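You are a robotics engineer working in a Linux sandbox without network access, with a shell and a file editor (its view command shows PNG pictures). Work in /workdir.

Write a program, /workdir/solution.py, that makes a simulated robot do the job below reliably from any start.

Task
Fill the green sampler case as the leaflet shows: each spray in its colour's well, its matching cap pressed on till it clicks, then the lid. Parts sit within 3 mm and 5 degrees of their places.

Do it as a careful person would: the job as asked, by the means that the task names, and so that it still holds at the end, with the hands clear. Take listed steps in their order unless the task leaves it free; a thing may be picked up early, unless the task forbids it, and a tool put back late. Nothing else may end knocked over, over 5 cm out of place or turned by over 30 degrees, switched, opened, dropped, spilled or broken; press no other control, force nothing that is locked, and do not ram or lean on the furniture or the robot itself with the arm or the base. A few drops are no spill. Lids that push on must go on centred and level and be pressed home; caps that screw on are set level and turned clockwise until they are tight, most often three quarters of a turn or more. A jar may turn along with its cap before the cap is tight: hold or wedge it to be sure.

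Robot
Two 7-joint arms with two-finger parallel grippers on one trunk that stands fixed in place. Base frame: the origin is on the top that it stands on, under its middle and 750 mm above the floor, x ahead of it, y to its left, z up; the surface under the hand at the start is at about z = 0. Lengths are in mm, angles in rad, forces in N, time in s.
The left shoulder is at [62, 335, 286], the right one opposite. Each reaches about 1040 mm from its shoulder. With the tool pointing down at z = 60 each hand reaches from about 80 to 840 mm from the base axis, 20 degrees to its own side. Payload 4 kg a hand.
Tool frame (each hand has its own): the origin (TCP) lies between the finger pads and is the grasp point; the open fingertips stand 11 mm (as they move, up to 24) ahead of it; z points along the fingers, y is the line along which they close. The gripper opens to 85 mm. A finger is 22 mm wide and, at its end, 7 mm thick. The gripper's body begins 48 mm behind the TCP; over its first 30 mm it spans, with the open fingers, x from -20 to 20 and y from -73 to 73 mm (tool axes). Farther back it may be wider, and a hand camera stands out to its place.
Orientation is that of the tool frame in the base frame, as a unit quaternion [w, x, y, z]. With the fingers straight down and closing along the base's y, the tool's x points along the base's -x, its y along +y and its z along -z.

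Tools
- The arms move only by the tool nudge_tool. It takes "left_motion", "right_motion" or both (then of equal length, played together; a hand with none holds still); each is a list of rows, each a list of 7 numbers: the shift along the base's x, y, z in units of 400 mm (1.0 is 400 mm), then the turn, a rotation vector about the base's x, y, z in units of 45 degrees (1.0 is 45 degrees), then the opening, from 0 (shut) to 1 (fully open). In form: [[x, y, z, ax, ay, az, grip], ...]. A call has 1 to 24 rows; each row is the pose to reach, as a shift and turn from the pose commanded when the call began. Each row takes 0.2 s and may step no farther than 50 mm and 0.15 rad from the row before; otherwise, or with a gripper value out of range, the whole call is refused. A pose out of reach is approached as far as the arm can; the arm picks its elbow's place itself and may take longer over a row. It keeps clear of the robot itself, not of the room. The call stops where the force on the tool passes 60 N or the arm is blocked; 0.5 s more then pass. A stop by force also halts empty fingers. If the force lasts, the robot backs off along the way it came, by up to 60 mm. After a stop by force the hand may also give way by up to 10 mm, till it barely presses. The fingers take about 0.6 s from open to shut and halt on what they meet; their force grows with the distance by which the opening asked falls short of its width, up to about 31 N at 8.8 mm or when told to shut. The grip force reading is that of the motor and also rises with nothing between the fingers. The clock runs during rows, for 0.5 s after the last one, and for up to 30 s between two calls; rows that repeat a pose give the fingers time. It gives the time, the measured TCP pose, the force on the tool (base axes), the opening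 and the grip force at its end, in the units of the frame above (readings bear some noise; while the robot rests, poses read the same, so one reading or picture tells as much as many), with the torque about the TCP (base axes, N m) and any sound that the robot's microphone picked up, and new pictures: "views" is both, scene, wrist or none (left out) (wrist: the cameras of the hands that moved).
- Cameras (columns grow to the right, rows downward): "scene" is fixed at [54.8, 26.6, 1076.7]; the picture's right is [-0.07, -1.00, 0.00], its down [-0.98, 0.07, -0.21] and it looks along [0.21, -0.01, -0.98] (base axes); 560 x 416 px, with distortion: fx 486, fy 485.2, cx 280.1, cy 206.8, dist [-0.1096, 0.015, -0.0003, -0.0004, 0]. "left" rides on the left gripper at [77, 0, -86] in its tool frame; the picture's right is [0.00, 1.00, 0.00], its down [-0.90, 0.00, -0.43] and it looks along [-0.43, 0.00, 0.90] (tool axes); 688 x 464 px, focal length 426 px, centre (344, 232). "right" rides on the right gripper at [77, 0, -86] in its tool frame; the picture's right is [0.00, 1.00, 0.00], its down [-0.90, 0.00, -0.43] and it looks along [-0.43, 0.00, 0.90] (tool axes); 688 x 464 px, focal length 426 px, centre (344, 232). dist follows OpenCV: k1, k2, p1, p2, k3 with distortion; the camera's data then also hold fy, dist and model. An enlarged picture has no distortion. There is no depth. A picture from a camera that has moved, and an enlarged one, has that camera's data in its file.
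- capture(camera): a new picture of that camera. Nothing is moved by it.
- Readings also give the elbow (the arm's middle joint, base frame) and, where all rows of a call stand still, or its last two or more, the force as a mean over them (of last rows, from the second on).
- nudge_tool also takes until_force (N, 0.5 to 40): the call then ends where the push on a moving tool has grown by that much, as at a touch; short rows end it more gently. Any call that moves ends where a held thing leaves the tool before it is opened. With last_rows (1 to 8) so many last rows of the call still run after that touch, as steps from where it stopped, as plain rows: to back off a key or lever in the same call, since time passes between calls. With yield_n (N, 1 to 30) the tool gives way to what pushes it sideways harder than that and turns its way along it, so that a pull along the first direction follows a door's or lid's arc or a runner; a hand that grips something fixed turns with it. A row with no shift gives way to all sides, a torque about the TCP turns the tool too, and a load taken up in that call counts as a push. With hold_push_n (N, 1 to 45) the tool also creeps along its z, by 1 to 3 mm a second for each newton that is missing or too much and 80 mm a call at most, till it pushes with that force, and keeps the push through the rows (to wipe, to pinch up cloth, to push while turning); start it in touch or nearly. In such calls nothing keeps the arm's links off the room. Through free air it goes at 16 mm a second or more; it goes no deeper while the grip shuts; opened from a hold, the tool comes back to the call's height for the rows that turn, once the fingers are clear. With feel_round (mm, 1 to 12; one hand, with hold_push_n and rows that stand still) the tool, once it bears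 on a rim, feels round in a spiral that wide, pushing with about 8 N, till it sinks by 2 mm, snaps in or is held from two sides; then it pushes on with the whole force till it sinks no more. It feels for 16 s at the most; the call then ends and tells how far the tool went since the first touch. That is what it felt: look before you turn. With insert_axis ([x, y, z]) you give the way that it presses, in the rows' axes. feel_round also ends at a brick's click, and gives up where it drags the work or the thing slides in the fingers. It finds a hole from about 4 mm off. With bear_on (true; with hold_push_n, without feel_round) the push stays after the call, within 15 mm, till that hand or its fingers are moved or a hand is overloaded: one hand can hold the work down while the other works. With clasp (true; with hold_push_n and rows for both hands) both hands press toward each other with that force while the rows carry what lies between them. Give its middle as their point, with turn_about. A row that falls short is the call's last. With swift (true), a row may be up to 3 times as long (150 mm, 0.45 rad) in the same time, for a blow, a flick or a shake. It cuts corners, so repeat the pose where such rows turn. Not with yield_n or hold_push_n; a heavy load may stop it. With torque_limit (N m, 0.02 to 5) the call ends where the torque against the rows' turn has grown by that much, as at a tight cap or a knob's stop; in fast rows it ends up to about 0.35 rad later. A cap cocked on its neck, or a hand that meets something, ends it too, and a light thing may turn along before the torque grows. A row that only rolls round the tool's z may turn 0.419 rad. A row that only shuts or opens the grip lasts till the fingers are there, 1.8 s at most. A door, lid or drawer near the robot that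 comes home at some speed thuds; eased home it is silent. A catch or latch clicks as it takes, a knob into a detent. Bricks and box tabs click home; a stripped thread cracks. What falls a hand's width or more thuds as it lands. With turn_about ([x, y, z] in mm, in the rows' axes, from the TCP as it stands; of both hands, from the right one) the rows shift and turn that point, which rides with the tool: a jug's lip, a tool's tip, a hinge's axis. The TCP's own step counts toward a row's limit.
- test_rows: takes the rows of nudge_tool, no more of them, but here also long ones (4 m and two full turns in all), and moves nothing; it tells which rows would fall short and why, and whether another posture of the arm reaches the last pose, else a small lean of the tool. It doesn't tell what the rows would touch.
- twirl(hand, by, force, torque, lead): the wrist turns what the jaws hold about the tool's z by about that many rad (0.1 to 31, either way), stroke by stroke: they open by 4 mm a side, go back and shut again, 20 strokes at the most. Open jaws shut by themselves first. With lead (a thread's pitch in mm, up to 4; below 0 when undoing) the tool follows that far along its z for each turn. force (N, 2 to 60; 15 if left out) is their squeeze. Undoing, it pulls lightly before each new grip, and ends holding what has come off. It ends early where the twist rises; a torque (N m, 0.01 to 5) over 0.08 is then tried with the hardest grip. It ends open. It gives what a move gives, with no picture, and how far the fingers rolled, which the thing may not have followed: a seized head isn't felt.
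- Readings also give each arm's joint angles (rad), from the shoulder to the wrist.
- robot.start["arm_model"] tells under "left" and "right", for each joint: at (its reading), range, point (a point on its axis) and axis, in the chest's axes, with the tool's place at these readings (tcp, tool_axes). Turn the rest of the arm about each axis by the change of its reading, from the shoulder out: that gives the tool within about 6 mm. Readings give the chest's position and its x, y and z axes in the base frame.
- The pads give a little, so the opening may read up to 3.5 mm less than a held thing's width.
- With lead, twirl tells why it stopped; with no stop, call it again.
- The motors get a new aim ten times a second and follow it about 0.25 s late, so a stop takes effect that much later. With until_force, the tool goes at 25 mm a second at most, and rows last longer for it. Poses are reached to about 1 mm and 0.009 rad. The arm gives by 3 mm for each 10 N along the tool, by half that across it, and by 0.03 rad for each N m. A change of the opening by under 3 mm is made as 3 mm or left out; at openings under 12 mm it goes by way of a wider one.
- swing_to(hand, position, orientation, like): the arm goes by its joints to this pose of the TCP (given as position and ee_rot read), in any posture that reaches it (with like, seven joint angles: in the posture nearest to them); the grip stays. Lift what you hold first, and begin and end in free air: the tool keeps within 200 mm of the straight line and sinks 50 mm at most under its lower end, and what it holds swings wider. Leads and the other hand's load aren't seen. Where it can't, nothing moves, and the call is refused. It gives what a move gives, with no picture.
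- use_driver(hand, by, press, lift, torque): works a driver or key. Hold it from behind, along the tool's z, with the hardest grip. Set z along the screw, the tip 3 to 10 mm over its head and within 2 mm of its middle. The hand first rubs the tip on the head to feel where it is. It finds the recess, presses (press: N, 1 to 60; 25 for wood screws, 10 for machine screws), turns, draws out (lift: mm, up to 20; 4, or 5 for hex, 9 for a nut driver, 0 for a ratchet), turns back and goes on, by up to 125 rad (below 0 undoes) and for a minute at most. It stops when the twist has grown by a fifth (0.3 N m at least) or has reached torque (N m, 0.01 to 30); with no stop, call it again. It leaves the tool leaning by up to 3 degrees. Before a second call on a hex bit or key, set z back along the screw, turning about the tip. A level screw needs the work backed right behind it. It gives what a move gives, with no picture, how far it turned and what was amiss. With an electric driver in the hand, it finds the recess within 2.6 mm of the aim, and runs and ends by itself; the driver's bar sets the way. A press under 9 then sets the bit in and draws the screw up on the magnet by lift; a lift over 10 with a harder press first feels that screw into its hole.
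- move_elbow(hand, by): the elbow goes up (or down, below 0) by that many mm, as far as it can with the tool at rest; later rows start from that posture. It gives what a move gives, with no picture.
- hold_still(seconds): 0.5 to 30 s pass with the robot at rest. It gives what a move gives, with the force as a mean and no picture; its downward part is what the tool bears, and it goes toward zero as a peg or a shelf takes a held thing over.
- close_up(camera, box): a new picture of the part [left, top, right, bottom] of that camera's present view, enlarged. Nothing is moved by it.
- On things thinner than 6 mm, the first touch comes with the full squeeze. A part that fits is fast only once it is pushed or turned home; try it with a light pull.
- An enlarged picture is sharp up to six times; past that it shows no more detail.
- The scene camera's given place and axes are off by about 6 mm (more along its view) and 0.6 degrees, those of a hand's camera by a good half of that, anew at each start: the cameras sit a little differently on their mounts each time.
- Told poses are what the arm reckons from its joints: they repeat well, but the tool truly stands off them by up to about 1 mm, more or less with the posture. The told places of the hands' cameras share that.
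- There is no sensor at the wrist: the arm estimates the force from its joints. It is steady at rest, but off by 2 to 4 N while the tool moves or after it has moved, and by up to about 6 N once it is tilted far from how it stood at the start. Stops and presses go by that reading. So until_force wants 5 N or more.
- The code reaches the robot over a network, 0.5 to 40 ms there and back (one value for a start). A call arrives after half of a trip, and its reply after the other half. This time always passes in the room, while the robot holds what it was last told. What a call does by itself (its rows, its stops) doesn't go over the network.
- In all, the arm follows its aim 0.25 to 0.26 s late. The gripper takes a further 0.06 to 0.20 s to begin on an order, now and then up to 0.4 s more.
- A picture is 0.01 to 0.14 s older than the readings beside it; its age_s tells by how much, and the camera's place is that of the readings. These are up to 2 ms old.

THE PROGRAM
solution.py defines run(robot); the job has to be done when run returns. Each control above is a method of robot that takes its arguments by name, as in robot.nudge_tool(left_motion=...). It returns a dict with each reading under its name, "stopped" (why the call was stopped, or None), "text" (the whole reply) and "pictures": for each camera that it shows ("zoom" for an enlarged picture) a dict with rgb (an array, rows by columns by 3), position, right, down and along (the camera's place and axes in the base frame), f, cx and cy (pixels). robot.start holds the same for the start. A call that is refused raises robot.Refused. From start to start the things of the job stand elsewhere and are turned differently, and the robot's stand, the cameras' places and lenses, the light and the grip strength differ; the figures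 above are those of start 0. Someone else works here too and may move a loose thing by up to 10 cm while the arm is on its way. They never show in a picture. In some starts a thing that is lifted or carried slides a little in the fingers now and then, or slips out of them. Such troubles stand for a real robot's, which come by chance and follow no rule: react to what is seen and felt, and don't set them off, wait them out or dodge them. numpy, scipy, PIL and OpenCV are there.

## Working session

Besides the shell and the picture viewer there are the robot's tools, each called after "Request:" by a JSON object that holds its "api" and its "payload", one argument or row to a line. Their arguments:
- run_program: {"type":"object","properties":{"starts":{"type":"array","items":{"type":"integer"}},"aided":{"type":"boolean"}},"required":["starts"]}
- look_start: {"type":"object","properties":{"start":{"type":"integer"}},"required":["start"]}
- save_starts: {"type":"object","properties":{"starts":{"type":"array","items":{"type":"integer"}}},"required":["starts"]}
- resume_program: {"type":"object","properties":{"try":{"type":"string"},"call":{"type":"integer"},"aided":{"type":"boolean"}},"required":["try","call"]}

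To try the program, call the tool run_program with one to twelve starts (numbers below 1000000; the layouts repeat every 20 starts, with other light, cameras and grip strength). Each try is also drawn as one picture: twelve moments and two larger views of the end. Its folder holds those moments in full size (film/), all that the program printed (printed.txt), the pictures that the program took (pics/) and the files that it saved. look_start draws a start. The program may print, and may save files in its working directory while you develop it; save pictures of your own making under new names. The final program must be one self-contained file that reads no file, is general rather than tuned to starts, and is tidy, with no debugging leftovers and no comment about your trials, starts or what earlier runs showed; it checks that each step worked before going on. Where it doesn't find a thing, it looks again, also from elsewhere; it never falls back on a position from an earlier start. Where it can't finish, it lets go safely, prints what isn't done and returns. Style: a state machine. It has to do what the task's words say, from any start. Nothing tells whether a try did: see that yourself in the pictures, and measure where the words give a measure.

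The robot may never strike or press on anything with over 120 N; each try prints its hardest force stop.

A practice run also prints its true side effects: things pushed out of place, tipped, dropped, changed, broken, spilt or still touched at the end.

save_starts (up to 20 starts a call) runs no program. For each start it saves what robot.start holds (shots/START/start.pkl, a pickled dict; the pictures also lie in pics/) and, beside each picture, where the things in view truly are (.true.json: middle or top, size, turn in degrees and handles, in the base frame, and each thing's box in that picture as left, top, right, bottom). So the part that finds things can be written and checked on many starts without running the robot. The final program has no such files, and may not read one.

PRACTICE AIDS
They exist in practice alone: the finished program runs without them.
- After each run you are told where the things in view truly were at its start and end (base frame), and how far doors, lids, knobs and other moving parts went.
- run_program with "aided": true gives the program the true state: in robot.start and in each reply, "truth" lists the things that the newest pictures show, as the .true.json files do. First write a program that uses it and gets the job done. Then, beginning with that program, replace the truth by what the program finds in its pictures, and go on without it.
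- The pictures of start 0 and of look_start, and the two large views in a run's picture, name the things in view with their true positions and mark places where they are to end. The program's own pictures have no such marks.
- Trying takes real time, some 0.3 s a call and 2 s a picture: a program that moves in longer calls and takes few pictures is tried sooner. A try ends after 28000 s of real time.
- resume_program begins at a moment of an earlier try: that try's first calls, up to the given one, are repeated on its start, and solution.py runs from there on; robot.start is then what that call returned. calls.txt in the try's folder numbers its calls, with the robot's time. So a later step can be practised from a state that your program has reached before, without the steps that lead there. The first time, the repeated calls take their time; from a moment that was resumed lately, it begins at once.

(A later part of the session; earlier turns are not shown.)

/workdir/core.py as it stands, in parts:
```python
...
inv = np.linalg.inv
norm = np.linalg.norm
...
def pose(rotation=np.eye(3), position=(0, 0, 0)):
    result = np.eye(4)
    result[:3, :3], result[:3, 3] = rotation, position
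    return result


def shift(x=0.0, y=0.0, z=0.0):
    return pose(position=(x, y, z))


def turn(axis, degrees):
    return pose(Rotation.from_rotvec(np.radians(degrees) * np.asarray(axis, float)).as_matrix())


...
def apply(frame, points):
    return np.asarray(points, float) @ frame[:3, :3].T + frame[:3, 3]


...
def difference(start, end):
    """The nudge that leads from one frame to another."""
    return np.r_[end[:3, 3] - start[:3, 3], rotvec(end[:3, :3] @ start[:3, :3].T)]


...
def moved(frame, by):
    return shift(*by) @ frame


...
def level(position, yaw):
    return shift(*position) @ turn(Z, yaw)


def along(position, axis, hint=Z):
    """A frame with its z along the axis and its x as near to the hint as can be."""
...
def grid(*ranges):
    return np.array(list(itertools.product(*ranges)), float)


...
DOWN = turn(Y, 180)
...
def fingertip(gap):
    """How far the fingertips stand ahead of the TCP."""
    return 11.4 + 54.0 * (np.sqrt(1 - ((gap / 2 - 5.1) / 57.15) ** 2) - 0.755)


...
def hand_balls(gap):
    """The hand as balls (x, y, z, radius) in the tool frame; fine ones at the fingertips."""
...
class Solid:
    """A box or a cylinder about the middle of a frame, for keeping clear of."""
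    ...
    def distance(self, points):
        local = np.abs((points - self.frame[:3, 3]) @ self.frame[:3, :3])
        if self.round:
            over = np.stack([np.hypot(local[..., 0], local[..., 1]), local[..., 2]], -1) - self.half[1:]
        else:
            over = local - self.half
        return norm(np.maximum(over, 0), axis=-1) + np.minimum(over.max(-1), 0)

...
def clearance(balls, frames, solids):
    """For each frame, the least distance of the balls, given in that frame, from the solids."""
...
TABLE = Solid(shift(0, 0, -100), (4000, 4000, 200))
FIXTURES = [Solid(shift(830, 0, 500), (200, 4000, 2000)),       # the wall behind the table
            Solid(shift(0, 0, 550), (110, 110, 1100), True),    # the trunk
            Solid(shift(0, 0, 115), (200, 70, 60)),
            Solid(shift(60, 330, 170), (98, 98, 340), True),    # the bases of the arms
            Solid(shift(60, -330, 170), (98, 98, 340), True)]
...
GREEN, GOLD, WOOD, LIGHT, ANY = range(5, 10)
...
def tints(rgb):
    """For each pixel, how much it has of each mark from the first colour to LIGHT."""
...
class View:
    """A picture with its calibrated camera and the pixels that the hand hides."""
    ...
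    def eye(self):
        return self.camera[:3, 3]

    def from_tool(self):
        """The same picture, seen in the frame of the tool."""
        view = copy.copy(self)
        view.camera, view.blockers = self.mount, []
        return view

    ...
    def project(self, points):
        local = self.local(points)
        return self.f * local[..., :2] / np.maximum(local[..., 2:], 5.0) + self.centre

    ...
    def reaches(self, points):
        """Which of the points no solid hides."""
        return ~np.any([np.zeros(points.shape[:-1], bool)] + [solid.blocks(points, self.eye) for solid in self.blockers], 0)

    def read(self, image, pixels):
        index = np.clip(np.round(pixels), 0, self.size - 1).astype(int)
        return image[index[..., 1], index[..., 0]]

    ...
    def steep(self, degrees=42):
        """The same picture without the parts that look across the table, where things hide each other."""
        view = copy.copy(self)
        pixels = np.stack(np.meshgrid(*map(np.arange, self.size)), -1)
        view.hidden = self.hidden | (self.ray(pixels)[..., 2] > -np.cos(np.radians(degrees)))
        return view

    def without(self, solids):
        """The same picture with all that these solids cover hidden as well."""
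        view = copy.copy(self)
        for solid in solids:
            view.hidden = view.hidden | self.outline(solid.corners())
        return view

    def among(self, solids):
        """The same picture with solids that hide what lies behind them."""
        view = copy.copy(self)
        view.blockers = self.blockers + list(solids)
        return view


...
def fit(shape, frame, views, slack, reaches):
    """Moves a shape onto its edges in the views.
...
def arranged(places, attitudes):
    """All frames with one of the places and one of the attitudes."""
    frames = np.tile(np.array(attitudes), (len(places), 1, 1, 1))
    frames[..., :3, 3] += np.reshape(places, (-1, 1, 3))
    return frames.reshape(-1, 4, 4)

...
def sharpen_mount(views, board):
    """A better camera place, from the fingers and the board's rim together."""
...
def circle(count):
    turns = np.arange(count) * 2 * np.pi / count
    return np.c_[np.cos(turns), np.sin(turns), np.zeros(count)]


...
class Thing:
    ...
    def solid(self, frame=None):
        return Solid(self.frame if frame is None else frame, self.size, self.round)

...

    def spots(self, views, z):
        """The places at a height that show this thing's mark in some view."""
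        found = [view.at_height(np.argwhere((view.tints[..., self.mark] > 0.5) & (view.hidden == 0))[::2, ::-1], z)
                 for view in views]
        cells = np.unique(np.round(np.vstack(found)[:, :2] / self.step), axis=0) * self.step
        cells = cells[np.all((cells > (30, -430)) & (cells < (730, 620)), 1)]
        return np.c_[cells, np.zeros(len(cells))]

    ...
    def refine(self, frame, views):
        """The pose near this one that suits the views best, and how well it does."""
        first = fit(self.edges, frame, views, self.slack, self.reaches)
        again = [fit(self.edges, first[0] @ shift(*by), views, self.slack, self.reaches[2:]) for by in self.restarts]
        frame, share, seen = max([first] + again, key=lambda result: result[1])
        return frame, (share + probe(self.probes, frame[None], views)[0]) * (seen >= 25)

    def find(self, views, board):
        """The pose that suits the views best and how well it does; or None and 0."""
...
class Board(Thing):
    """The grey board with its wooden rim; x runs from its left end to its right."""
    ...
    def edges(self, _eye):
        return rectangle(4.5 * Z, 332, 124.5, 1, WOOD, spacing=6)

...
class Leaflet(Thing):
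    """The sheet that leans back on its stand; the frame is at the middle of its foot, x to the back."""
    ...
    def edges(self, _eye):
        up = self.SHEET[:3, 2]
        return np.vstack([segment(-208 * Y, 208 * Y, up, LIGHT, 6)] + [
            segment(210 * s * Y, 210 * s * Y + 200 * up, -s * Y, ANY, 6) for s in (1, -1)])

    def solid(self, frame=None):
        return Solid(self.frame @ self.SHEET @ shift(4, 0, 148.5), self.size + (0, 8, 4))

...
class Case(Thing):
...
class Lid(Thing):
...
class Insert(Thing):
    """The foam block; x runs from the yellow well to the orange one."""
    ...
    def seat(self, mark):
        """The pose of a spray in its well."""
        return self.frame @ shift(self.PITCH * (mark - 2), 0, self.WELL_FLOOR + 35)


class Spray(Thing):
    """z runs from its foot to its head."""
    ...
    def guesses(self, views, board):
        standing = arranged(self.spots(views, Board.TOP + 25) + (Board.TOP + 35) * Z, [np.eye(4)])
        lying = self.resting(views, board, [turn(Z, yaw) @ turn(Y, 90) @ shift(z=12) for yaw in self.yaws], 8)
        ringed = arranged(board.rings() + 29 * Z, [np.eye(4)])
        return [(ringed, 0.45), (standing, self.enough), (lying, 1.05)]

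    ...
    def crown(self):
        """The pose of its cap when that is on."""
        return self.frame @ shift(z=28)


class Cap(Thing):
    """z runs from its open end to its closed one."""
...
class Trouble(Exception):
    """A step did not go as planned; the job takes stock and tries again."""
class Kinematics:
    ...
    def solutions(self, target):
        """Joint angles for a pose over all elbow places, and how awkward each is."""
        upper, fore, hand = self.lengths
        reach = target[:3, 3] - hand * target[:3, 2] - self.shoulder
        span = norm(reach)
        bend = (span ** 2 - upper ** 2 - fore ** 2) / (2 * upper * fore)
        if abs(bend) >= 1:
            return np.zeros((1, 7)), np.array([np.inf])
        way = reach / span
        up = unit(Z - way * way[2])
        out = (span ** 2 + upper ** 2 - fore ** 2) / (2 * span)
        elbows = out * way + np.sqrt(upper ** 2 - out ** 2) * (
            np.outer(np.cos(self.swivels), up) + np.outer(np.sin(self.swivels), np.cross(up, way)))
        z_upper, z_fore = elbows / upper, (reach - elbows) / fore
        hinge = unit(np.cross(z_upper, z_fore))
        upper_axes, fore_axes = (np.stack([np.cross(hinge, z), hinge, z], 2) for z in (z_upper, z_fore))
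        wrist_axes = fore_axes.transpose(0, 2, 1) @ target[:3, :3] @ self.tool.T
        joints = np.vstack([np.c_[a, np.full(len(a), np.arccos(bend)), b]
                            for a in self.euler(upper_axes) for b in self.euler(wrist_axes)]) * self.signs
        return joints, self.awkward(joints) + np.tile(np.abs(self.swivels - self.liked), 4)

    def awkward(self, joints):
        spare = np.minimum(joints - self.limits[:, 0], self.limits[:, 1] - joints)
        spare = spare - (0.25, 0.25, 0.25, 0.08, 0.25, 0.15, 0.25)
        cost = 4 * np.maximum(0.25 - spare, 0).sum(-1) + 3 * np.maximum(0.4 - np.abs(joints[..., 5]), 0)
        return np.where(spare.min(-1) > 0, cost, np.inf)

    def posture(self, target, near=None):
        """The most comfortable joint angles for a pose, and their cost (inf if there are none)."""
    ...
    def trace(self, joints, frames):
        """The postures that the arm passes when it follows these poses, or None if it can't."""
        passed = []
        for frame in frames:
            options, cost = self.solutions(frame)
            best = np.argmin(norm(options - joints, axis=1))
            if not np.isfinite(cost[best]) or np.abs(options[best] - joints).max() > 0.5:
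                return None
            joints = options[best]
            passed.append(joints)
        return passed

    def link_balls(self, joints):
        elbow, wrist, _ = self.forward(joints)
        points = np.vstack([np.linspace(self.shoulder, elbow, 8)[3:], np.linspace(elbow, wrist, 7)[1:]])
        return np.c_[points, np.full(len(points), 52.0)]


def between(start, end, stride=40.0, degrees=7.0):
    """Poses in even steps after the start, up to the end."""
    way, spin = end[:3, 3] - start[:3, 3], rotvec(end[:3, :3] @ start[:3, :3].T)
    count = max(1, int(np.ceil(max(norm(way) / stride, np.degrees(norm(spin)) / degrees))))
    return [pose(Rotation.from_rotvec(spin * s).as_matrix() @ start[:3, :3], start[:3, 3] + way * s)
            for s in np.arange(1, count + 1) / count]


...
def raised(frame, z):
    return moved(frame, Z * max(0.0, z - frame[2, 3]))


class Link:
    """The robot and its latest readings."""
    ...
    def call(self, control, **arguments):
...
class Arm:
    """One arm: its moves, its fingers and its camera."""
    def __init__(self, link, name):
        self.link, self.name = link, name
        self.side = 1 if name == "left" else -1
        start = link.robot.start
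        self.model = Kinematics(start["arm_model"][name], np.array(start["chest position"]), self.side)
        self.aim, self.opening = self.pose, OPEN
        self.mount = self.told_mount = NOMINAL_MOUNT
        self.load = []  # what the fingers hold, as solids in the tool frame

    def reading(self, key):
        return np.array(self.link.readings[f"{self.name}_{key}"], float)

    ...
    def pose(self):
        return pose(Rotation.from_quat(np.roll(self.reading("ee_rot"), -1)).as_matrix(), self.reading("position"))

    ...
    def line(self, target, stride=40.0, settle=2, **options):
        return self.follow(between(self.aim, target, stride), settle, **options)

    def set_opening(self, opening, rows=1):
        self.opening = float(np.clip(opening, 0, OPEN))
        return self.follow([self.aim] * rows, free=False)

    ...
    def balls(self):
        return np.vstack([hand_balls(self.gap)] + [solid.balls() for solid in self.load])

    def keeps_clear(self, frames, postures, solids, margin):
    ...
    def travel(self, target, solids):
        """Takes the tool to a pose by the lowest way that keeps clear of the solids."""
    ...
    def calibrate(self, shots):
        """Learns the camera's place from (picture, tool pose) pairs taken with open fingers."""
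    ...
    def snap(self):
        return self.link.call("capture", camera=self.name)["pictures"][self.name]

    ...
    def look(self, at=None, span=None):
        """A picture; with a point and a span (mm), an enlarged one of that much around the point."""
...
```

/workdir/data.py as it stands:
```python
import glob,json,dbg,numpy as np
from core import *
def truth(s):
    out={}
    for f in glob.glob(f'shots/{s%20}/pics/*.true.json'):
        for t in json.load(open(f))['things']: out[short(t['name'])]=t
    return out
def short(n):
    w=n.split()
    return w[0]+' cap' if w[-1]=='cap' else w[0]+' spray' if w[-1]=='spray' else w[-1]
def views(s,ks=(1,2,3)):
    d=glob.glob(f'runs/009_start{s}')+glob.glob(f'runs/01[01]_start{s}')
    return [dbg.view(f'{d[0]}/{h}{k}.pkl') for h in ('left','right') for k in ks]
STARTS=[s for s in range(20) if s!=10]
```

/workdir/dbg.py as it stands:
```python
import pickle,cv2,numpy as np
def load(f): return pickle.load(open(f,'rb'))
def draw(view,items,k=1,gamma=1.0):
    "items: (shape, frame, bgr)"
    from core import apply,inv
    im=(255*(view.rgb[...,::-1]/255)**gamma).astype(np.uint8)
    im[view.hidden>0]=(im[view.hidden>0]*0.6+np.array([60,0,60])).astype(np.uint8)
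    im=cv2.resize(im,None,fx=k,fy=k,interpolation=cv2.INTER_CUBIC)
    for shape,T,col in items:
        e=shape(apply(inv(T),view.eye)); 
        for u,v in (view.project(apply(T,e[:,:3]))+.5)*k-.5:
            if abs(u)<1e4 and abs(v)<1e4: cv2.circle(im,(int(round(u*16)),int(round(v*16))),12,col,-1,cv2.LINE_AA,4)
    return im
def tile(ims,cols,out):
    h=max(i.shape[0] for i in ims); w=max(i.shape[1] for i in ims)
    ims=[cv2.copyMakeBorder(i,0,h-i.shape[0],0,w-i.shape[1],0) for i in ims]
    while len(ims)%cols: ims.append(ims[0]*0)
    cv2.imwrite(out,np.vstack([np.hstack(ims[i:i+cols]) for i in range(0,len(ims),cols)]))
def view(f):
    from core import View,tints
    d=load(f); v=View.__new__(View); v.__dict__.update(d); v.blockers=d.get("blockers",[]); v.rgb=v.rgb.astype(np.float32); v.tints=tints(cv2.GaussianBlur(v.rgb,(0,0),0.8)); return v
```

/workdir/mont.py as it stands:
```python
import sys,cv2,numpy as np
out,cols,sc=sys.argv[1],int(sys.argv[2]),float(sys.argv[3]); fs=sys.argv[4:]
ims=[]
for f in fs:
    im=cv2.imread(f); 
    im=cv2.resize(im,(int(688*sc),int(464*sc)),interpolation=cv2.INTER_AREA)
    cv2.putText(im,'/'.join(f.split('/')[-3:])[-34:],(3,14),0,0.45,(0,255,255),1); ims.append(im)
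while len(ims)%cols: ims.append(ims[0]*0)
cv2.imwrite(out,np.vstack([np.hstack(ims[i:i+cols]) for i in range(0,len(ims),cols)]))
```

```bash
cd /workdir; python3 - <<'E'
def sub(f,a,b,n=1):
    s=open(f).read(); assert s.count(a)>=1,(f,a); open(f,'w').write(s.replace(a,b) if n==0 else s.replace(a,b,n))
f='src/d_things.py'
sub(f,'(ringed, 0.45)','(ringed, 0.55)')
f='src/e_arm.py'
sub(f,'''    def awkward(self, joints):
        spare = np.minimum(joints - self.limits[:, 0], self.limits[:, 1] - joints)
        spare = spare - (0.25, 0.25, 0.25, 0.08, 0.25, 0.15, 0.25)
''','''    def spare(self, joints):
        """How far each joint is from the end of the range that is used."""
        room = np.minimum(joints - self.limits[:, 0], self.limits[:, 1] - joints)
        return room - (0.25, 0.25, 0.25, 0.08, 0.25, 0.15, 0.25)

    def awkward(self, joints):
        spare = self.spare(joints)
''')
sub(f,'''            return np.zeros((1, 7)), np.array([np.inf])''','''            return np.full((1, 7), 9.0), np.array([np.inf])''')
sub(f,'''        passed = []
        for frame in frames:
            options, cost = self.solutions(frame)
            best = np.argmin(norm(options - joints, axis=1))
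            if not np.isfinite(cost[best]) or np.abs(options[best] - joints).max() > 0.5:
                return None
''','''        passed, least = [], np.minimum(self.spare(joints), 0) - 0.03
        for frame in frames:
            options, _ = self.solutions(frame)
            best = np.argmin(norm(options - joints, axis=1))
            if np.any(self.spare(options[best]) < least) or np.abs(options[best] - joints).max() > 0.5:
                return None
''')
sub(f,'''        self.load = []  # what the fingers hold, as solids in the tool frame
''','''        self.held = self.grip = None  # the thing in the fingers, and its pose in the tool frame
''')
sub(f,'''        return np.vstack([hand_balls(self.gap)] + [solid.balls() for solid in self.load])
''','''        load = [self.held.solid(self.grip).balls()] if self.held else []
        return np.vstack([hand_balls(self.gap)] + load)

    def hover(self, target, solids):
        """The lowest pose straight above the target that is well clear of the solids."""
        frames = arranged(np.arange(0, 300, 4.0)[:, None] * Z, [target])
        tight = np.flatnonzero(clearance(self.balls(), frames, solids) < 15)
        return frames[min(tight[-1] + 1, len(frames) - 1) if len(tight) else 0]
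''')
sub(f,'''    def set_opening(self''','''    def exactly(self, target):
        """Works off the small rest by which the tool misses a pose."""
        for _ in range(3):
            rest = difference(self.pose, target)
            if norm(rest[:3]) < 0.15 and norm(rest[3:]) < 0.0012:
                break
            self.aim = self.pose
            self.line(target, stride=10, settle=1)
        self.aim = self.pose

    def feel(self, target, force, stride=5.0):
        """Goes straight to a pose and says whether it met something on the way."""
        return bool(self.line(target, stride, settle=1, free=False, until_force=force)["stopped"])

    def lower(self, depth, force, stride=2.0):
        return self.feel(moved(self.aim, -depth * Z), force, stride)

    def rise(self, height, stride=15.0):
        """Goes straight up, also out of a touch."""
        reply = self.line(moved(self.aim, height * Z), stride, free=False)
        self.aim = self.pose
        if reply["stopped"]:
            raise Trouble(f"the {self.name} arm could not rise ({reply['stopped']})")

    def set_opening(self''')
E
cat > src/f_scene.py <<'E'


# --------------------------------------------------------------------------- the scene

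LOOSE = Solid(shift(400, 0, 41), (800, 1400, 82))  # where a loose thing may stand unseen


class Scene:
    """All things and where they were last seen; a thing that is held or lost has no frame."""

    def __init__(self):
        self.board, self.leaflet, self.lid, self.case, self.insert = Board(), Leaflet(), Lid(), Case(), Insert()
        self.sprays, self.caps = [Spray(mark) for mark in range(5)], [Cap(mark) for mark in range(5)]
        self.parts = [self.lid, self.case, self.insert] + self.sprays + self.caps
        self.packed = [self.case]  # the case and what it holds, which move as one

    def known(self, *but):
        return [thing for thing in [self.leaflet] + self.parts if thing.frame is not None and thing not in but]

    def ground(self):
        return [TABLE, self.board.solid()]

    def obstacles(self, *but):
        return FIXTURES + self.board.solids()[1:] + [solid for thing in self.known(*but) for solid in thing.solids()]

    def sightlines(self, thing, views):
        """The views with everything that may stand in front of a thing."""
        solids = [other.solid() for other in self.known(thing)]
        return [view.among(solid for solid in solids if solid.distance(thing.place) > 0) for view in views]

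    def move(self, thing, frame):
        change = frame @ inv(thing.frame)
        for other in self.packed if thing in self.packed else [thing]:
            other.frame = change @ other.frame

    def see(self, thing, views):
        """Measures a thing near where it was; says whether it is there."""
        frame, merit = thing.refine(thing.frame, self.sightlines(thing, views))
        note("see", thing.name, merit, difference(thing.frame, frame) * (1, 1, 1, 57.3, 57.3, 57.3))
        if merit > thing.enough:
            self.move(thing, frame)
        return merit > thing.enough

    def seek(self, thing, views):
        """Looks for a thing anywhere in the views; says whether it was found."""
        alike = [other.solid() for other in self.known(thing) if not other.round or other.mark == thing.mark]
        thing.frame, merit = thing.find([view.steep().without(alike) for view in views], self.board)
        note("seek", thing.name, merit, None if thing.frame is None else thing.place)
        return thing.frame is not None
E
cat > src/g_steps.py <<'E'


# --------------------------------------------------------------------------- the steps


def spins(step=15):
    return [turn(Z, yaw) for yaw in range(0, 360, step)]


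def from_above(z, gap, x=0.0):
    """The tool's pose in a standing thing's frame, with the fingertips at that height."""
    return shift(x, 0, z + fingertip(gap)) @ DOWN


def slanted(thing, lean, camera_up, end):
    """The tool's pose in the frame of a round thing, leaning from its z toward its x.

    The pads reach along z as far as the given end, and stop short of the far side.
    """
    frame = turn(Y, lean) @ DOWN @ turn(Z, 0 if camera_up else 180)
    corners = apply(frame, grid((-11, 11), (0,), (fingertip(thing.size[0]),)))
    reach = corners[:, 2].min() if lean < 90 else corners[:, 2].max()
    return shift(1 - thing.size[0] / 2 - corners[:, 0].min(), 0, end - reach) @ frame


class Step:
    """Takes one thing to its place on a base."""

    spare = 20.0         # how much wider than the thing the fingers open to take it
    viewpoints = ((0, 0),)  # from where the base is looked at, along the tool's x and y
    entry = 0.0          # how far above its goal the thing first meets the base

    def __init__(self, scene, thing, base):
        self.scene, self.thing, self.base = scene, thing, base

    def height(self, arm, goal):
        """How far the held thing is above its goal."""
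        return (arm.pose @ arm.grip)[2, 3] - goal[2, 3]


class InsertStep(Step):
    spare, viewpoints, entry = 28.0, ((25, 85), (25, -85)), 29.0

    def grips(self):
        return [(spin @ from_above(9.5, 43), 0.0) for spin in spins(180)]

    def goals(self):
        return [self.base.frame @ shift(z=10) @ spin for spin in spins(180)]


class SprayStep(Step):
    entry = 26.0

    def grips(self):
        return [(spin @ from_above(-4, 16), 0.0) for spin in spins()]

    def goals(self):
        return [self.base.seat(self.thing.mark) @ spin for spin in spins()]


class CapStep(Step):
    entry = 18.0

    def grips(self):
        upward = inv(self.thing.frame) @ along(self.thing.place, self.thing.frame[:3, 2])
        return [(upward @ slanted(self.thing, lean, camera_up, -10), cost) for lean, camera_up, cost in (
            (42, True, 0.0), (35, True, 0.1), (52, True, 0.2), (62, True, 0.6), (60, False, 0.8))]

    def goals(self):
        return [self.base.crown() @ spin for spin in spins()]


class LidStep(Step):
    spare, viewpoints, entry = 28.0, ((25, 100), (25, -100)), 17.0

    def grips(self):
        return [(spin @ from_above(13, 50), 0.0) for spin in spins(180)]

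    def goals(self):
        return [self.base.frame @ shift(z=41) @ spin for spin in spins(180)]
E
cat > src/h_job.py <<'E'


# --------------------------------------------------------------------------- the job


def station(arm, x, y, z, yaw=0, pitch=0):
    """A pose to look down from, given for the left arm and mirrored for the right one."""
    return level((x, y * arm.side, z), 180 + yaw * arm.side) @ turn(Y, pitch) @ DOWN


class Job:
    STATIONS = ((350, 210, 390, 0, 25), (380, 210, 310), (330, 210, 310, 55, -8))
    PARKING = (330, 470, 330)

    def __init__(self, robot):
        self.link, self.scene = Link(robot), Scene()
        self.arms = [Arm(self.link, "left"), Arm(self.link, "right")]
        scene = self.scene
        self.steps = ([InsertStep(scene, scene.insert, scene.case)]
                      + [SprayStep(scene, spray, scene.insert) for spray in scene.sprays]
                      + [CapStep(scene, cap, spray) for cap, spray in zip(scene.caps, scene.sprays)]
                      + [LidStep(scene, scene.lid, scene.insert)])
        self.step, self.arm = self.steps[0], self.arms[0]

    def other(self, arm):
        return self.arms[arm is self.arms[0]]

    def world(self, arm):
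        """All that an arm keeps clear of on its way."""
        if self.scene.leaflet.frame is None:
            solids = FIXTURES + [Solid(shift(620, 0, 135), (340, 700, 270))]
        else:
            solids = self.scene.obstacles()
        return solids + [TABLE, LOOSE] + self.other(arm).solids()

    def go(self, arm, target):
        arm.travel(target, self.world(arm))

    def engage(self, arm):
        """Makes this the working arm, with the other one out of its way."""
        idle = self.other(arm)
        if norm(idle.pose[:3, 3] - station(idle, *self.PARKING)[:3, 3]) > 10:
            self.go(idle, station(idle, *self.PARKING))
        self.arm = arm

    def survey(self):
        scene, order = self.scene, sorted(self.arms, key=lambda arm: arm.side * arm.pose[1, 3])
        shots = {arm: [(self.link.robot.start["pictures"][arm.name], arm.pose)] for arm in order}
        for arm in order:
            arm.line(raised(arm.aim, 350), settle=0)
        for place, arm in itertools.product(self.STATIONS, order):
            self.go(arm, station(arm, *place))
            shots[arm].append((arm.snap(), arm.pose))
        for arm in order:
            arm.calibrate(shots[arm])
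        views = {arm: [arm.view(picture) for picture, _ in shots[arm][1:]] for arm in order}
        overviews, everything = [views[arm][0] for arm in order], sum(views.values(), [])
        scene.board.frame, _ = scene.board.find(overviews, None)
        for arm in order:
            arm.mount = sharpen_mount(views[arm], scene.board)
        scene.board.frame, _ = scene.board.refine(scene.board.frame, everything)
        scene.leaflet.frame, _ = scene.leaflet.find(overviews, None)
        for thing in scene.parts:
            scene.seek(thing, everything)

    def rate(self, arm, frames, gap, obstacles):
        """How awkward and tight each pose is, with the way down to it (inf if it can't be taken)."""
        balls, frames = hand_balls(gap), np.array(frames)
        room = np.min([clearance(balls, shift(z=z) @ frames, obstacles) for z in (0, 8, 20, 40, 70)], 0)
        floor = clearance(hand_balls(self.step.thing.size[1]), frames, self.scene.ground())
        costs = np.where((room > 1.5) & (floor > -0.5), 3 / np.maximum(room, 1) + np.maximum(-arm.side * frames[:, 1, 3], 0) / 400, np.inf)
        for i in np.flatnonzero(np.isfinite(costs)):
            joints, cost = arm.model.posture(frames[i])
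            above = arm.model.trace(joints, between(frames[i], moved(frames[i], 110 * Z)))
            free = above and clearance(arm.model.link_balls(joints), np.eye(4), obstacles + [TABLE])[0] > 15
            costs[i] += cost if free else np.inf
        return costs

    def best_goal(self, arm, hold):
        step = self.step
        goals = step.goals()
        costs = self.rate(arm, [goal @ hold for goal in goals], step.thing.size[1] + 8, self.scene.obstacles(step.thing, step.base))
        return goals[np.argmin(costs)], costs.min()

    def plan(self):
        step, thing, options = self.step, self.step.thing, []
        holds, costs = zip(*step.grips())
        for arm in self.arms:
            taking = costs + self.rate(arm, [thing.frame @ hold for hold in holds], thing.size[1] + step.spare, self.scene.obstacles(thing))
            options += [(taking[i] + self.best_goal(arm, holds[i])[1], arm, holds[i]) for i in np.argsort(taking)[:5] if np.isfinite(taking[i])]
        note("plan", thing.name, [(round(c, 2), a.name[0]) for c, a, _ in options])
        cost, arm, hold = min(options, key=lambda option: option[0], default=(np.inf, None, None))
        return (arm, hold) if np.isfinite(cost) else None

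    def sight(self, thing):
        return self.arm.look(thing.place, thing.size.max() + 25)

    def confirm(self, thing, views):
        if not self.scene.see(thing, views):
            raise Trouble(f"the {thing.name} is not where it was")

    def check_grip(self):
        arm, thing = self.arm, self.arm.held
        view = arm.look((arm.pose @ arm.grip)[:3, 3], thing.size.max() + 15).from_tool()
        grip, share, seen = fit(thing.held_edges, arm.grip, [view], (4, 0.4, 4, 0.4, 4, 0.6), (4, 2.5, 1.5, 1, 0.6, 0.4))
        note("grip", share, seen, difference(arm.grip, grip) * (1, 1, 1, 57.3, 57.3, 57.3), arm.gap)
        keep("grip", view, thing.held_edges, grip)
        arm.grip = grip

    def pick(self):
        step, thing = self.step, self.step.thing
        arm, hold = self.plan()
        self.engage(arm)
        arm.opening = thing.size[1] + step.spare
        self.go(arm, arm.hover(thing.frame @ hold, self.world(arm)))
        self.confirm(thing, [self.sight(thing)])
        above = arm.hover(thing.frame @ hold, [TABLE])
        arm.line(pose((thing.frame @ hold)[:3, :3], np.r_[(thing.frame @ hold)[:2, 3], arm.aim[2, 3]]))
        if arm.feel(thing.frame @ hold, 8):
            raise Trouble("met something")
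        self.confirm(thing, [self.sight(thing)])
        arm.exactly(thing.frame @ hold)
        arm.set_opening(0)
        note("closed", arm.gap, arm.reading("finger_force"), arm.reading("force"))
        arm.held, arm.grip, thing.frame = thing, inv(arm.pose) @ thing.frame, None
        arm.rise(arm.hover(arm.aim, self.world(arm))[2, 3] - arm.aim[2, 3])
        self.check_grip()

    def align(self):
        step, arm, scene = self.step, self.arm, self.scene
        goal, _ = self.best_goal(arm, inv(arm.grip))
        on_base = inv(step.base.frame) @ goal
        hover = arm.hover(goal @ inv(arm.grip), self.world(arm))
        views = []
        for x, y in step.viewpoints:
            self.go(arm, arm.hover(hover @ shift(x, y), self.world(arm)))
            views.append(self.sight(step.base).among([step.thing.solid(arm.pose @ arm.grip)]))
        self.confirm(step.base, views)
        for view in views:
            keep("base", view, step.base.edges, step.base.frame)
        goal = step.base.frame @ on_base
        self.go(arm, arm.hover(goal @ inv(arm.grip), self.world(arm)))
        self.check_grip()
        return goal
E
python3 - <<'E'
def sub(f,a,b,n=1):
    s=open(f).read(); assert s.count(a)>=1,(f,a); open(f,'w').write(s.replace(a,b) if n==0 else s.replace(a,b,n))
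f='/workdir/src/d_things.py'
sub(f,'''    def spots(self''','''    def held_edges(self, eye):
        return self.edges(eye)

    def spots(self''')
E
cat > build.sh <<'E'
#!/bin/sh
cd /workdir; cat src/[a-h]_*.py x_note.py > core.py; if [ -n "$1" ]; then cat core.py "$@" > solution.py; fi; python3 -m py_compile core.py solution.py
E
cat > x_note.py <<'E'

import pickle
np.set_printoptions(precision=2,suppress=True,linewidth=170)
LOG=[]; KEPT=[]; LINK=[]
def note(*a):
    t=LINK[0].readings['time'] if LINK else 0
    open('log.txt','a').write(f'{t:.0f} '+' '.join(f'{x:.2f}' if isinstance(x,float) else str(x) for x in a)+'\n')
def keep(tag,view,shape,frame):
    im=view.rgb[...,::-1].astype(np.uint8).copy()
    raw=cv2.imencode('.jpg',im,[1,97])[1]
    e=shape(apply(inv(frame),view.eye))
    im[view.hidden>0]=(im[view.hidden>0]*0.7+np.array([40,0,40])).astype(np.uint8)
    P=apply(frame,e[:,:3])
    for (u,v),ok in zip(view.project(P),view.reaches(P)):
        if abs(u)<1e4 and abs(v)<1e4: cv2.circle(im,(int(round(u*16)),int(round(v*16))),10,(0,0,255) if ok else (255,128,0),-1,cv2.LINE_AA,4)
    n=f'k{len(KEPT):02d}_{tag}'; KEPT.append(n)
    cv2.imwrite(n+'.jpg',im)
    pickle.dump(dict({k:x for k,x in vars(view).items() if k not in('tints','rgb','blockers')},jpg=raw,frame=frame,blocks=[(s.frame,2*s.half,s.round) for s in view.blockers]),open(n+'.pkl','wb'))
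E
cat > x_1.py <<'E'

def run(robot):
    job=Job(robot); LINK.append(job.link); job.survey()
    def st(tag):
        a=job.arm; note(tag,'h',job.step.height(a,goal),'off',difference(goal,a.pose@a.grip)*(1,1,1,57.3,57.3,57.3),'F',a.reading('force'),a.reading('ft_torque'),str(job.link.readings['stopped'])[:20])
    for step in job.steps[:6]:
        job.step=step; job.pick(); goal=job.align(); arm=job.arm
        t=moved(goal,(step.entry+4)*Z)@inv(arm.grip)
        arm.feel(t,8); st('above'); job.check_grip(); t=moved(goal,(step.entry+4)*Z)@inv(arm.grip); arm.exactly(t); st('exact')
        arm.lower(10,6,1.5); st('entered')
        if job.step.height(arm,goal)>step.entry-2: break
        arm.lower(step.entry,10,2.5); st('down')
        job.check_grip()
        step.thing.frame=arm.pose@arm.grip; job.scene.packed.append(step.thing); arm.held=None
        arm.set_opening(step.thing.size[1]+10); arm.rise(70)
        v=job.sight(step.thing); f,m=step.thing.refine(step.thing.frame,job.scene.sightlines(step.thing,[v])); note('final',m,difference(goal,f)*(1,1,1,57.3,57.3,57.3)); keep('final',v,step.thing.edges,f); step.thing.frame=f
E
./build.sh x_1.py
```

```text
(no output)
```

Request:
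{"api": "run_program", "payload": {
  "starts": [0]
}}

```text
start 0: the program ran to its end; ended at 84 s after 41 calls; force stops 0; side effects: ds insert is still touched; picture: runs/012_start0/film.png
truly, at the start (base frame, mm): sampler case middle [284.0, 73.0, 25.0], turned -162.0 degrees; foam insert middle [469.0, 359.0, 32.0], turned -129.0 degrees; sampler lid middle [417.0, -188.0, 44.0], turned -90.0 degrees; yellow sample spray middle [275.0, 202.0, 44.0], turned -90.0 degrees; pink sample spray middle [274.0, 346.0, 44.0], turned -90.0 degrees; purple sample spray middle [275.0, 154.0, 44.0], turned -90.0 degrees; blue sample spray middle [274.0, 298.0, 44.0], turned -90.0 degrees; orange sample spray middle [275.0, 250.0, 44.0], turned -90.0 degrees; yellow spray cap middle [361.0, -80.0, 18.0], turned -169.0 degrees; pink spray cap middle [226.0, -283.0, 18.0], turned 167.0 degrees; purple spray cap middle [175.0, -137.0, 8.0], turned -166.0 degrees; blue spray cap middle [364.0, -289.0, 18.0], turned -174.0 degrees; orange spray cap middle [177.0, -55.0, 9.0], turned 172.0 degrees; sampler leaflet middle [622.0, 0.0, 133.0], turned -87.0 degrees; sampler kit board middle [333.0, 46.0, 11.0], turned -90.0 degrees
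truly, at the end (base frame, mm): sampler case middle [284.0, 73.0, 25.0], turned -162.0 degrees; foam insert middle [278.0, 71.0, 63.0], turned -162.0 degrees; sampler lid middle [417.0, -188.0, 44.0], turned -90.0 degrees; yellow sample spray middle [275.0, 202.0, 44.0], turned -90.0 degrees; pink sample spray middle [274.0, 346.0, 44.0], turned -90.0 degrees; purple sample spray middle [275.0, 154.0, 44.0], turned -90.0 degrees; blue sample spray middle [274.0, 298.0, 44.0], turned -90.0 degrees; orange sample spray middle [275.0, 250.0, 44.0], turned -90.0 degrees; yellow spray cap middle [359.0, -80.0, 17.0], turned -170.0 degrees; pink spray cap middle [224.0, -282.0, 17.0], turned 168.0 degrees; purple spray cap middle [175.0, -137.0, 8.0], turned -166.0 degrees; blue spray cap middle [362.0, -289.0, 17.0], turned -174.0 degrees; orange spray cap middle [177.0, -55.0, 9.0], turned 172.0 degrees; sampler kit board middle [333.0, 46.0, 11.0], turned -90.0 degrees; sampler leaflet middle [622.0, 0.0, 133.0], turned -87.0 degrees
```

```bash
cd /workdir/runs/012_start0; cat log.txt; python3 ../../mont.py ../../my/m.png 3 0.8 k*.jpg
```

```text
34 seek lid 1.68 [ 417.41 -188.4    43.15]
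34 seek case 1.63 [284.31  73.13  24.07]
34 seek insert 1.43 [468.99 359.53  30.29]
34 seek yellow spray 1.24 [274.98 202.24  43.72]
34 seek pink spray 1.20 [273.82 346.27  43.67]
34 seek purple spray 1.32 [275.21 154.28  43.68]
34 seek blue spray 1.08 [274.25 298.33  43.69]
34 seek orange spray 1.07 [274.63 250.34  43.65]
34 seek yellow cap 1.48 [361.22 -79.41  17.14]
34 seek pink cap 1.49 [ 226.02 -282.59   17.33]
34 seek purple cap 1.58 [ 174.82 -136.87    8.29]
34 seek blue cap 1.72 [ 363.75 -288.5    17.45]
34 seek orange cap 1.53 [177.   -55.04   8.46]
34 plan insert [(np.float64(0.21), 'l'), (np.float64(0.21), 'l')]
56 see insert 1.41 [-0.24 -0.2   0.72  0.26  0.87 -0.03]
60 see insert 1.38 [ 0.3   0.14 -0.09  0.03 -0.13  0.  ]
64 closed 25.20 29.3 [ 0.  -1.3  3.4]
67 grip 0.00 160 [ 0.  0.  0. -0.  0.  0.] 25.20
74 see case 1.43 [-5.08 -1.47  0.38 -0.63 -0.1  -0.06]
76 grip 0.00 160 [ 0.  0.  0.  0.  0. -0.] 25.20
79 above h 33.04 off [ 0.26 -0.04 33.04  0.18 -0.01  0.3 ] F [ 0.2 -0.1  1. ] [ 0.03 -0.02  0.17] None
79 grip 0.00 160 [ 0.  0.  0. -0. -0.  0.] 25.20
82 exact h 32.54 off [-0.05  0.22 32.54  0.29  0.01  0.19] F [-0.5 -0.2  0.5] [0.17 0.06 0.13] None
84 entered h 27.84 off [-0.76  0.04 27.84  0.14  0.22  0.19] F [0.7 0.3 1.3] [0.12 0.29 0.13] stopped in row 6 (le
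```

View /workdir/my/m.png

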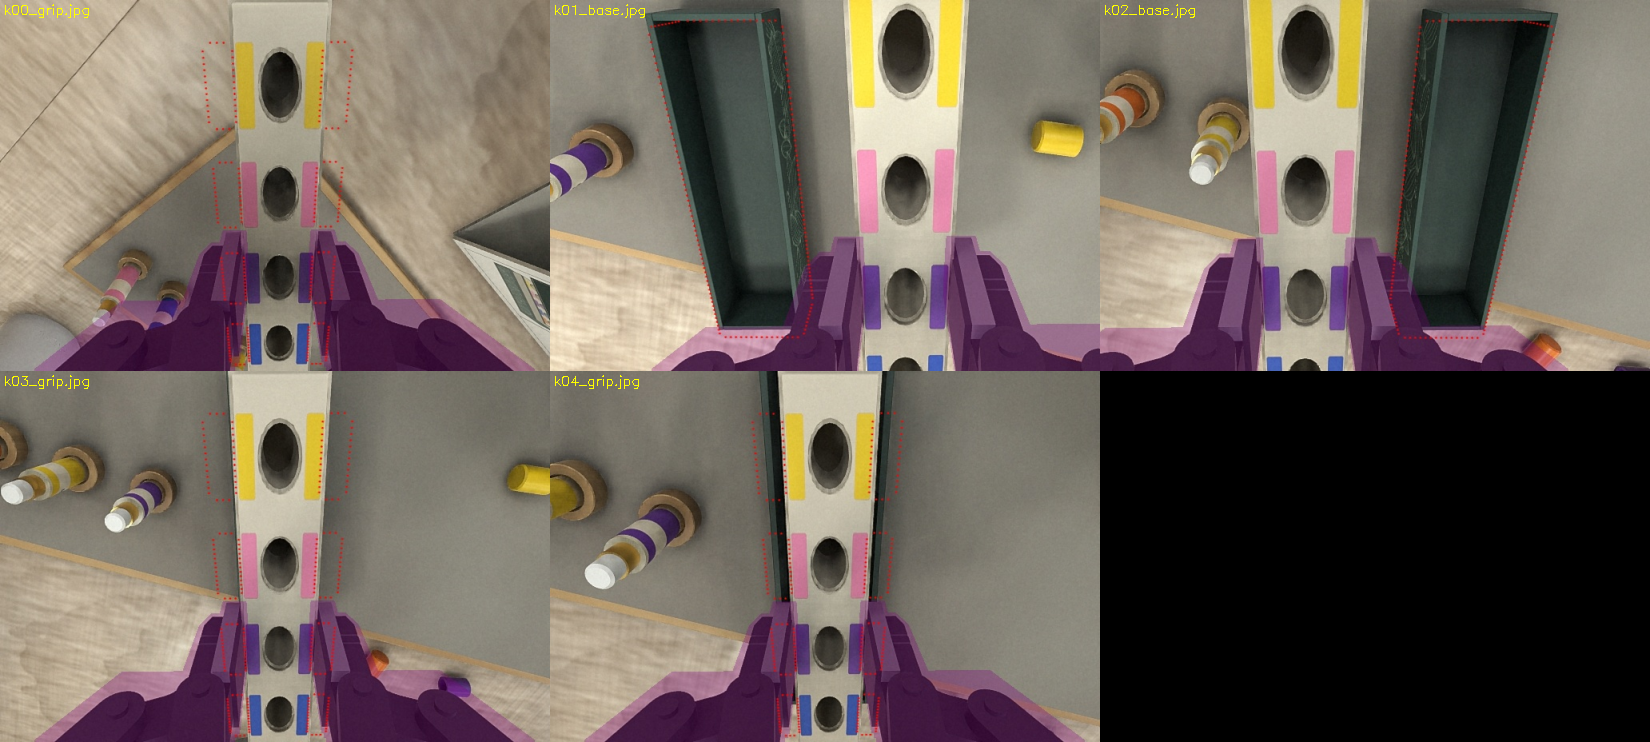

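```bash
cd /workdir; cat > x_2.py <<'E'

def run(robot):
    link=Link(robot); LINK.append(link); a=Arm(link,'left'); r=Arm(link,'right'); r.line(moved(r.aim,(0,-250,50)))
    K=np.array((1,1,1,57.3,57.3,57.3))
    T=level((290,70,220),200)@DOWN
    a.travel(T,[TABLE]); note('arrive',difference(T,a.pose)*K)
    def rel(d,rows=2):
        p=a.pose; row=[*(np.array(d[:3])/400),*(np.array(d[3:])/45),1.0]
        link.call('nudge_tool',left_motion=[row]*rows); note('cmd',np.array(d),'got',difference(p,a.pose)*K,'off',difference(T,a.pose)*K)
    for i in range(3): rel([0]*6)
    for i in range(6): rel(-difference(T,a.pose)*K)
    for j in (0,1,3,5):
        for s in (1,1,1,-1,-1,-1):
            d=np.zeros(6); d[j]=s*(0.4 if j<3 else 0.2); rel(d)
    for i in range(4): rel([0,0,-3,0,0,0])
    for i in range(4): rel([0,0,3,0,0,0])
E
./build.sh x_2.py
cat >> dbg.py <<'E'
def kview(f):
    from core import View,tints,Solid
    d=load(f); v=View.__new__(View); v.__dict__.update(d); v.rgb=cv2.imdecode(d['jpg'],1)[...,::-1].astype(np.float32); v.tints=tints(cv2.GaussianBlur(v.rgb,(0,0),0.8))
    v.blockers=[Solid(*b) for b in d['blocks']]; return v
E
python3 - <<'E'
from data import *
v=dbg.kview('runs/012_start0/k01_base.pkl'); c=Case(); T=level((284.3,73.1,25),-162)
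a=dbg.draw(v,[(c.edges,T,(0,0,255)),(c.rim_edges,T,(0,255,255))],2,0.6); b=cv2.resize((v.tints[...,GREEN]*255).astype(np.uint8),None,fx=2,fy=2)
cv2.imwrite('my/m.png',np.hstack([a[:,200:800],dbg.draw(v,[],2,0.6)[:,200:800],cv2.cvtColor(b,cv2.COLOR_GRAY2BGR)[:,200:800]]))
E
```

```text
(no output)
```

Request:
{"api": "run_program", "payload": {
  "starts": [0]
}}

```text
start 0: the program ran to its end; ended at 47 s after 44 calls; force stops 0; side effects: none; picture: runs/013_start0/film.png
truly, at the start (base frame, mm): sampler case middle [284.0, 73.0, 25.0], turned -162.0 degrees; foam insert middle [469.0, 359.0, 32.0], turned -129.0 degrees; sampler lid middle [417.0, -188.0, 44.0], turned -90.0 degrees; yellow sample spray middle [275.0, 202.0, 44.0], turned -90.0 degrees; pink sample spray middle [274.0, 346.0, 44.0], turned -90.0 degrees; purple sample spray middle [275.0, 154.0, 44.0], turned -90.0 degrees; blue sample spray middle [274.0, 298.0, 44.0], turned -90.0 degrees; orange sample spray middle [275.0, 250.0, 44.0], turned -90.0 degrees; yellow spray cap middle [361.0, -80.0, 18.0], turned -169.0 degrees; pink spray cap middle [226.0, -283.0, 18.0], turned 167.0 degrees; purple spray cap middle [175.0, -137.0, 8.0], turned -166.0 degrees; blue spray cap middle [364.0, -289.0, 18.0], turned -174.0 degrees; orange spray cap middle [177.0, -55.0, 9.0], turned 172.0 degrees; sampler leaflet middle [622.0, 0.0, 133.0], turned -87.0 degrees; sampler kit board middle [333.0, 46.0, 11.0], turned -90.0 degrees
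truly, at the end (base frame, mm): sampler case middle [284.0, 73.0, 25.0], turned -162.0 degrees; foam insert middle [469.0, 359.0, 32.0], turned -129.0 degrees; sampler lid middle [417.0, -188.0, 44.0], turned -90.0 degrees; yellow sample spray middle [275.0, 202.0, 44.0], turned -90.0 degrees; purple sample spray middle [275.0, 154.0, 44.0], turned -90.0 degrees; blue sample spray middle [274.0, 298.0, 44.0], turned -90.0 degrees; orange sample spray middle [275.0, 250.0, 44.0], turned -90.0 degrees; yellow spray cap middle [361.0, -80.0, 18.0], turned -169.0 degrees; pink spray cap middle [226.0, -283.0, 18.0], turned 167.0 degrees; purple spray cap middle [175.0, -137.0, 8.0], turned -166.0 degrees; blue spray cap middle [364.0, -289.0, 18.0], turned -174.0 degrees; orange spray cap middle [177.0, -55.0, 9.0], turned 172.0 degrees; sampler kit board middle [333.0, 46.0, 11.0], turned -90.0 degrees; sampler leaflet middle [622.0, 0.0, 133.0], turned -87.0 degrees
```

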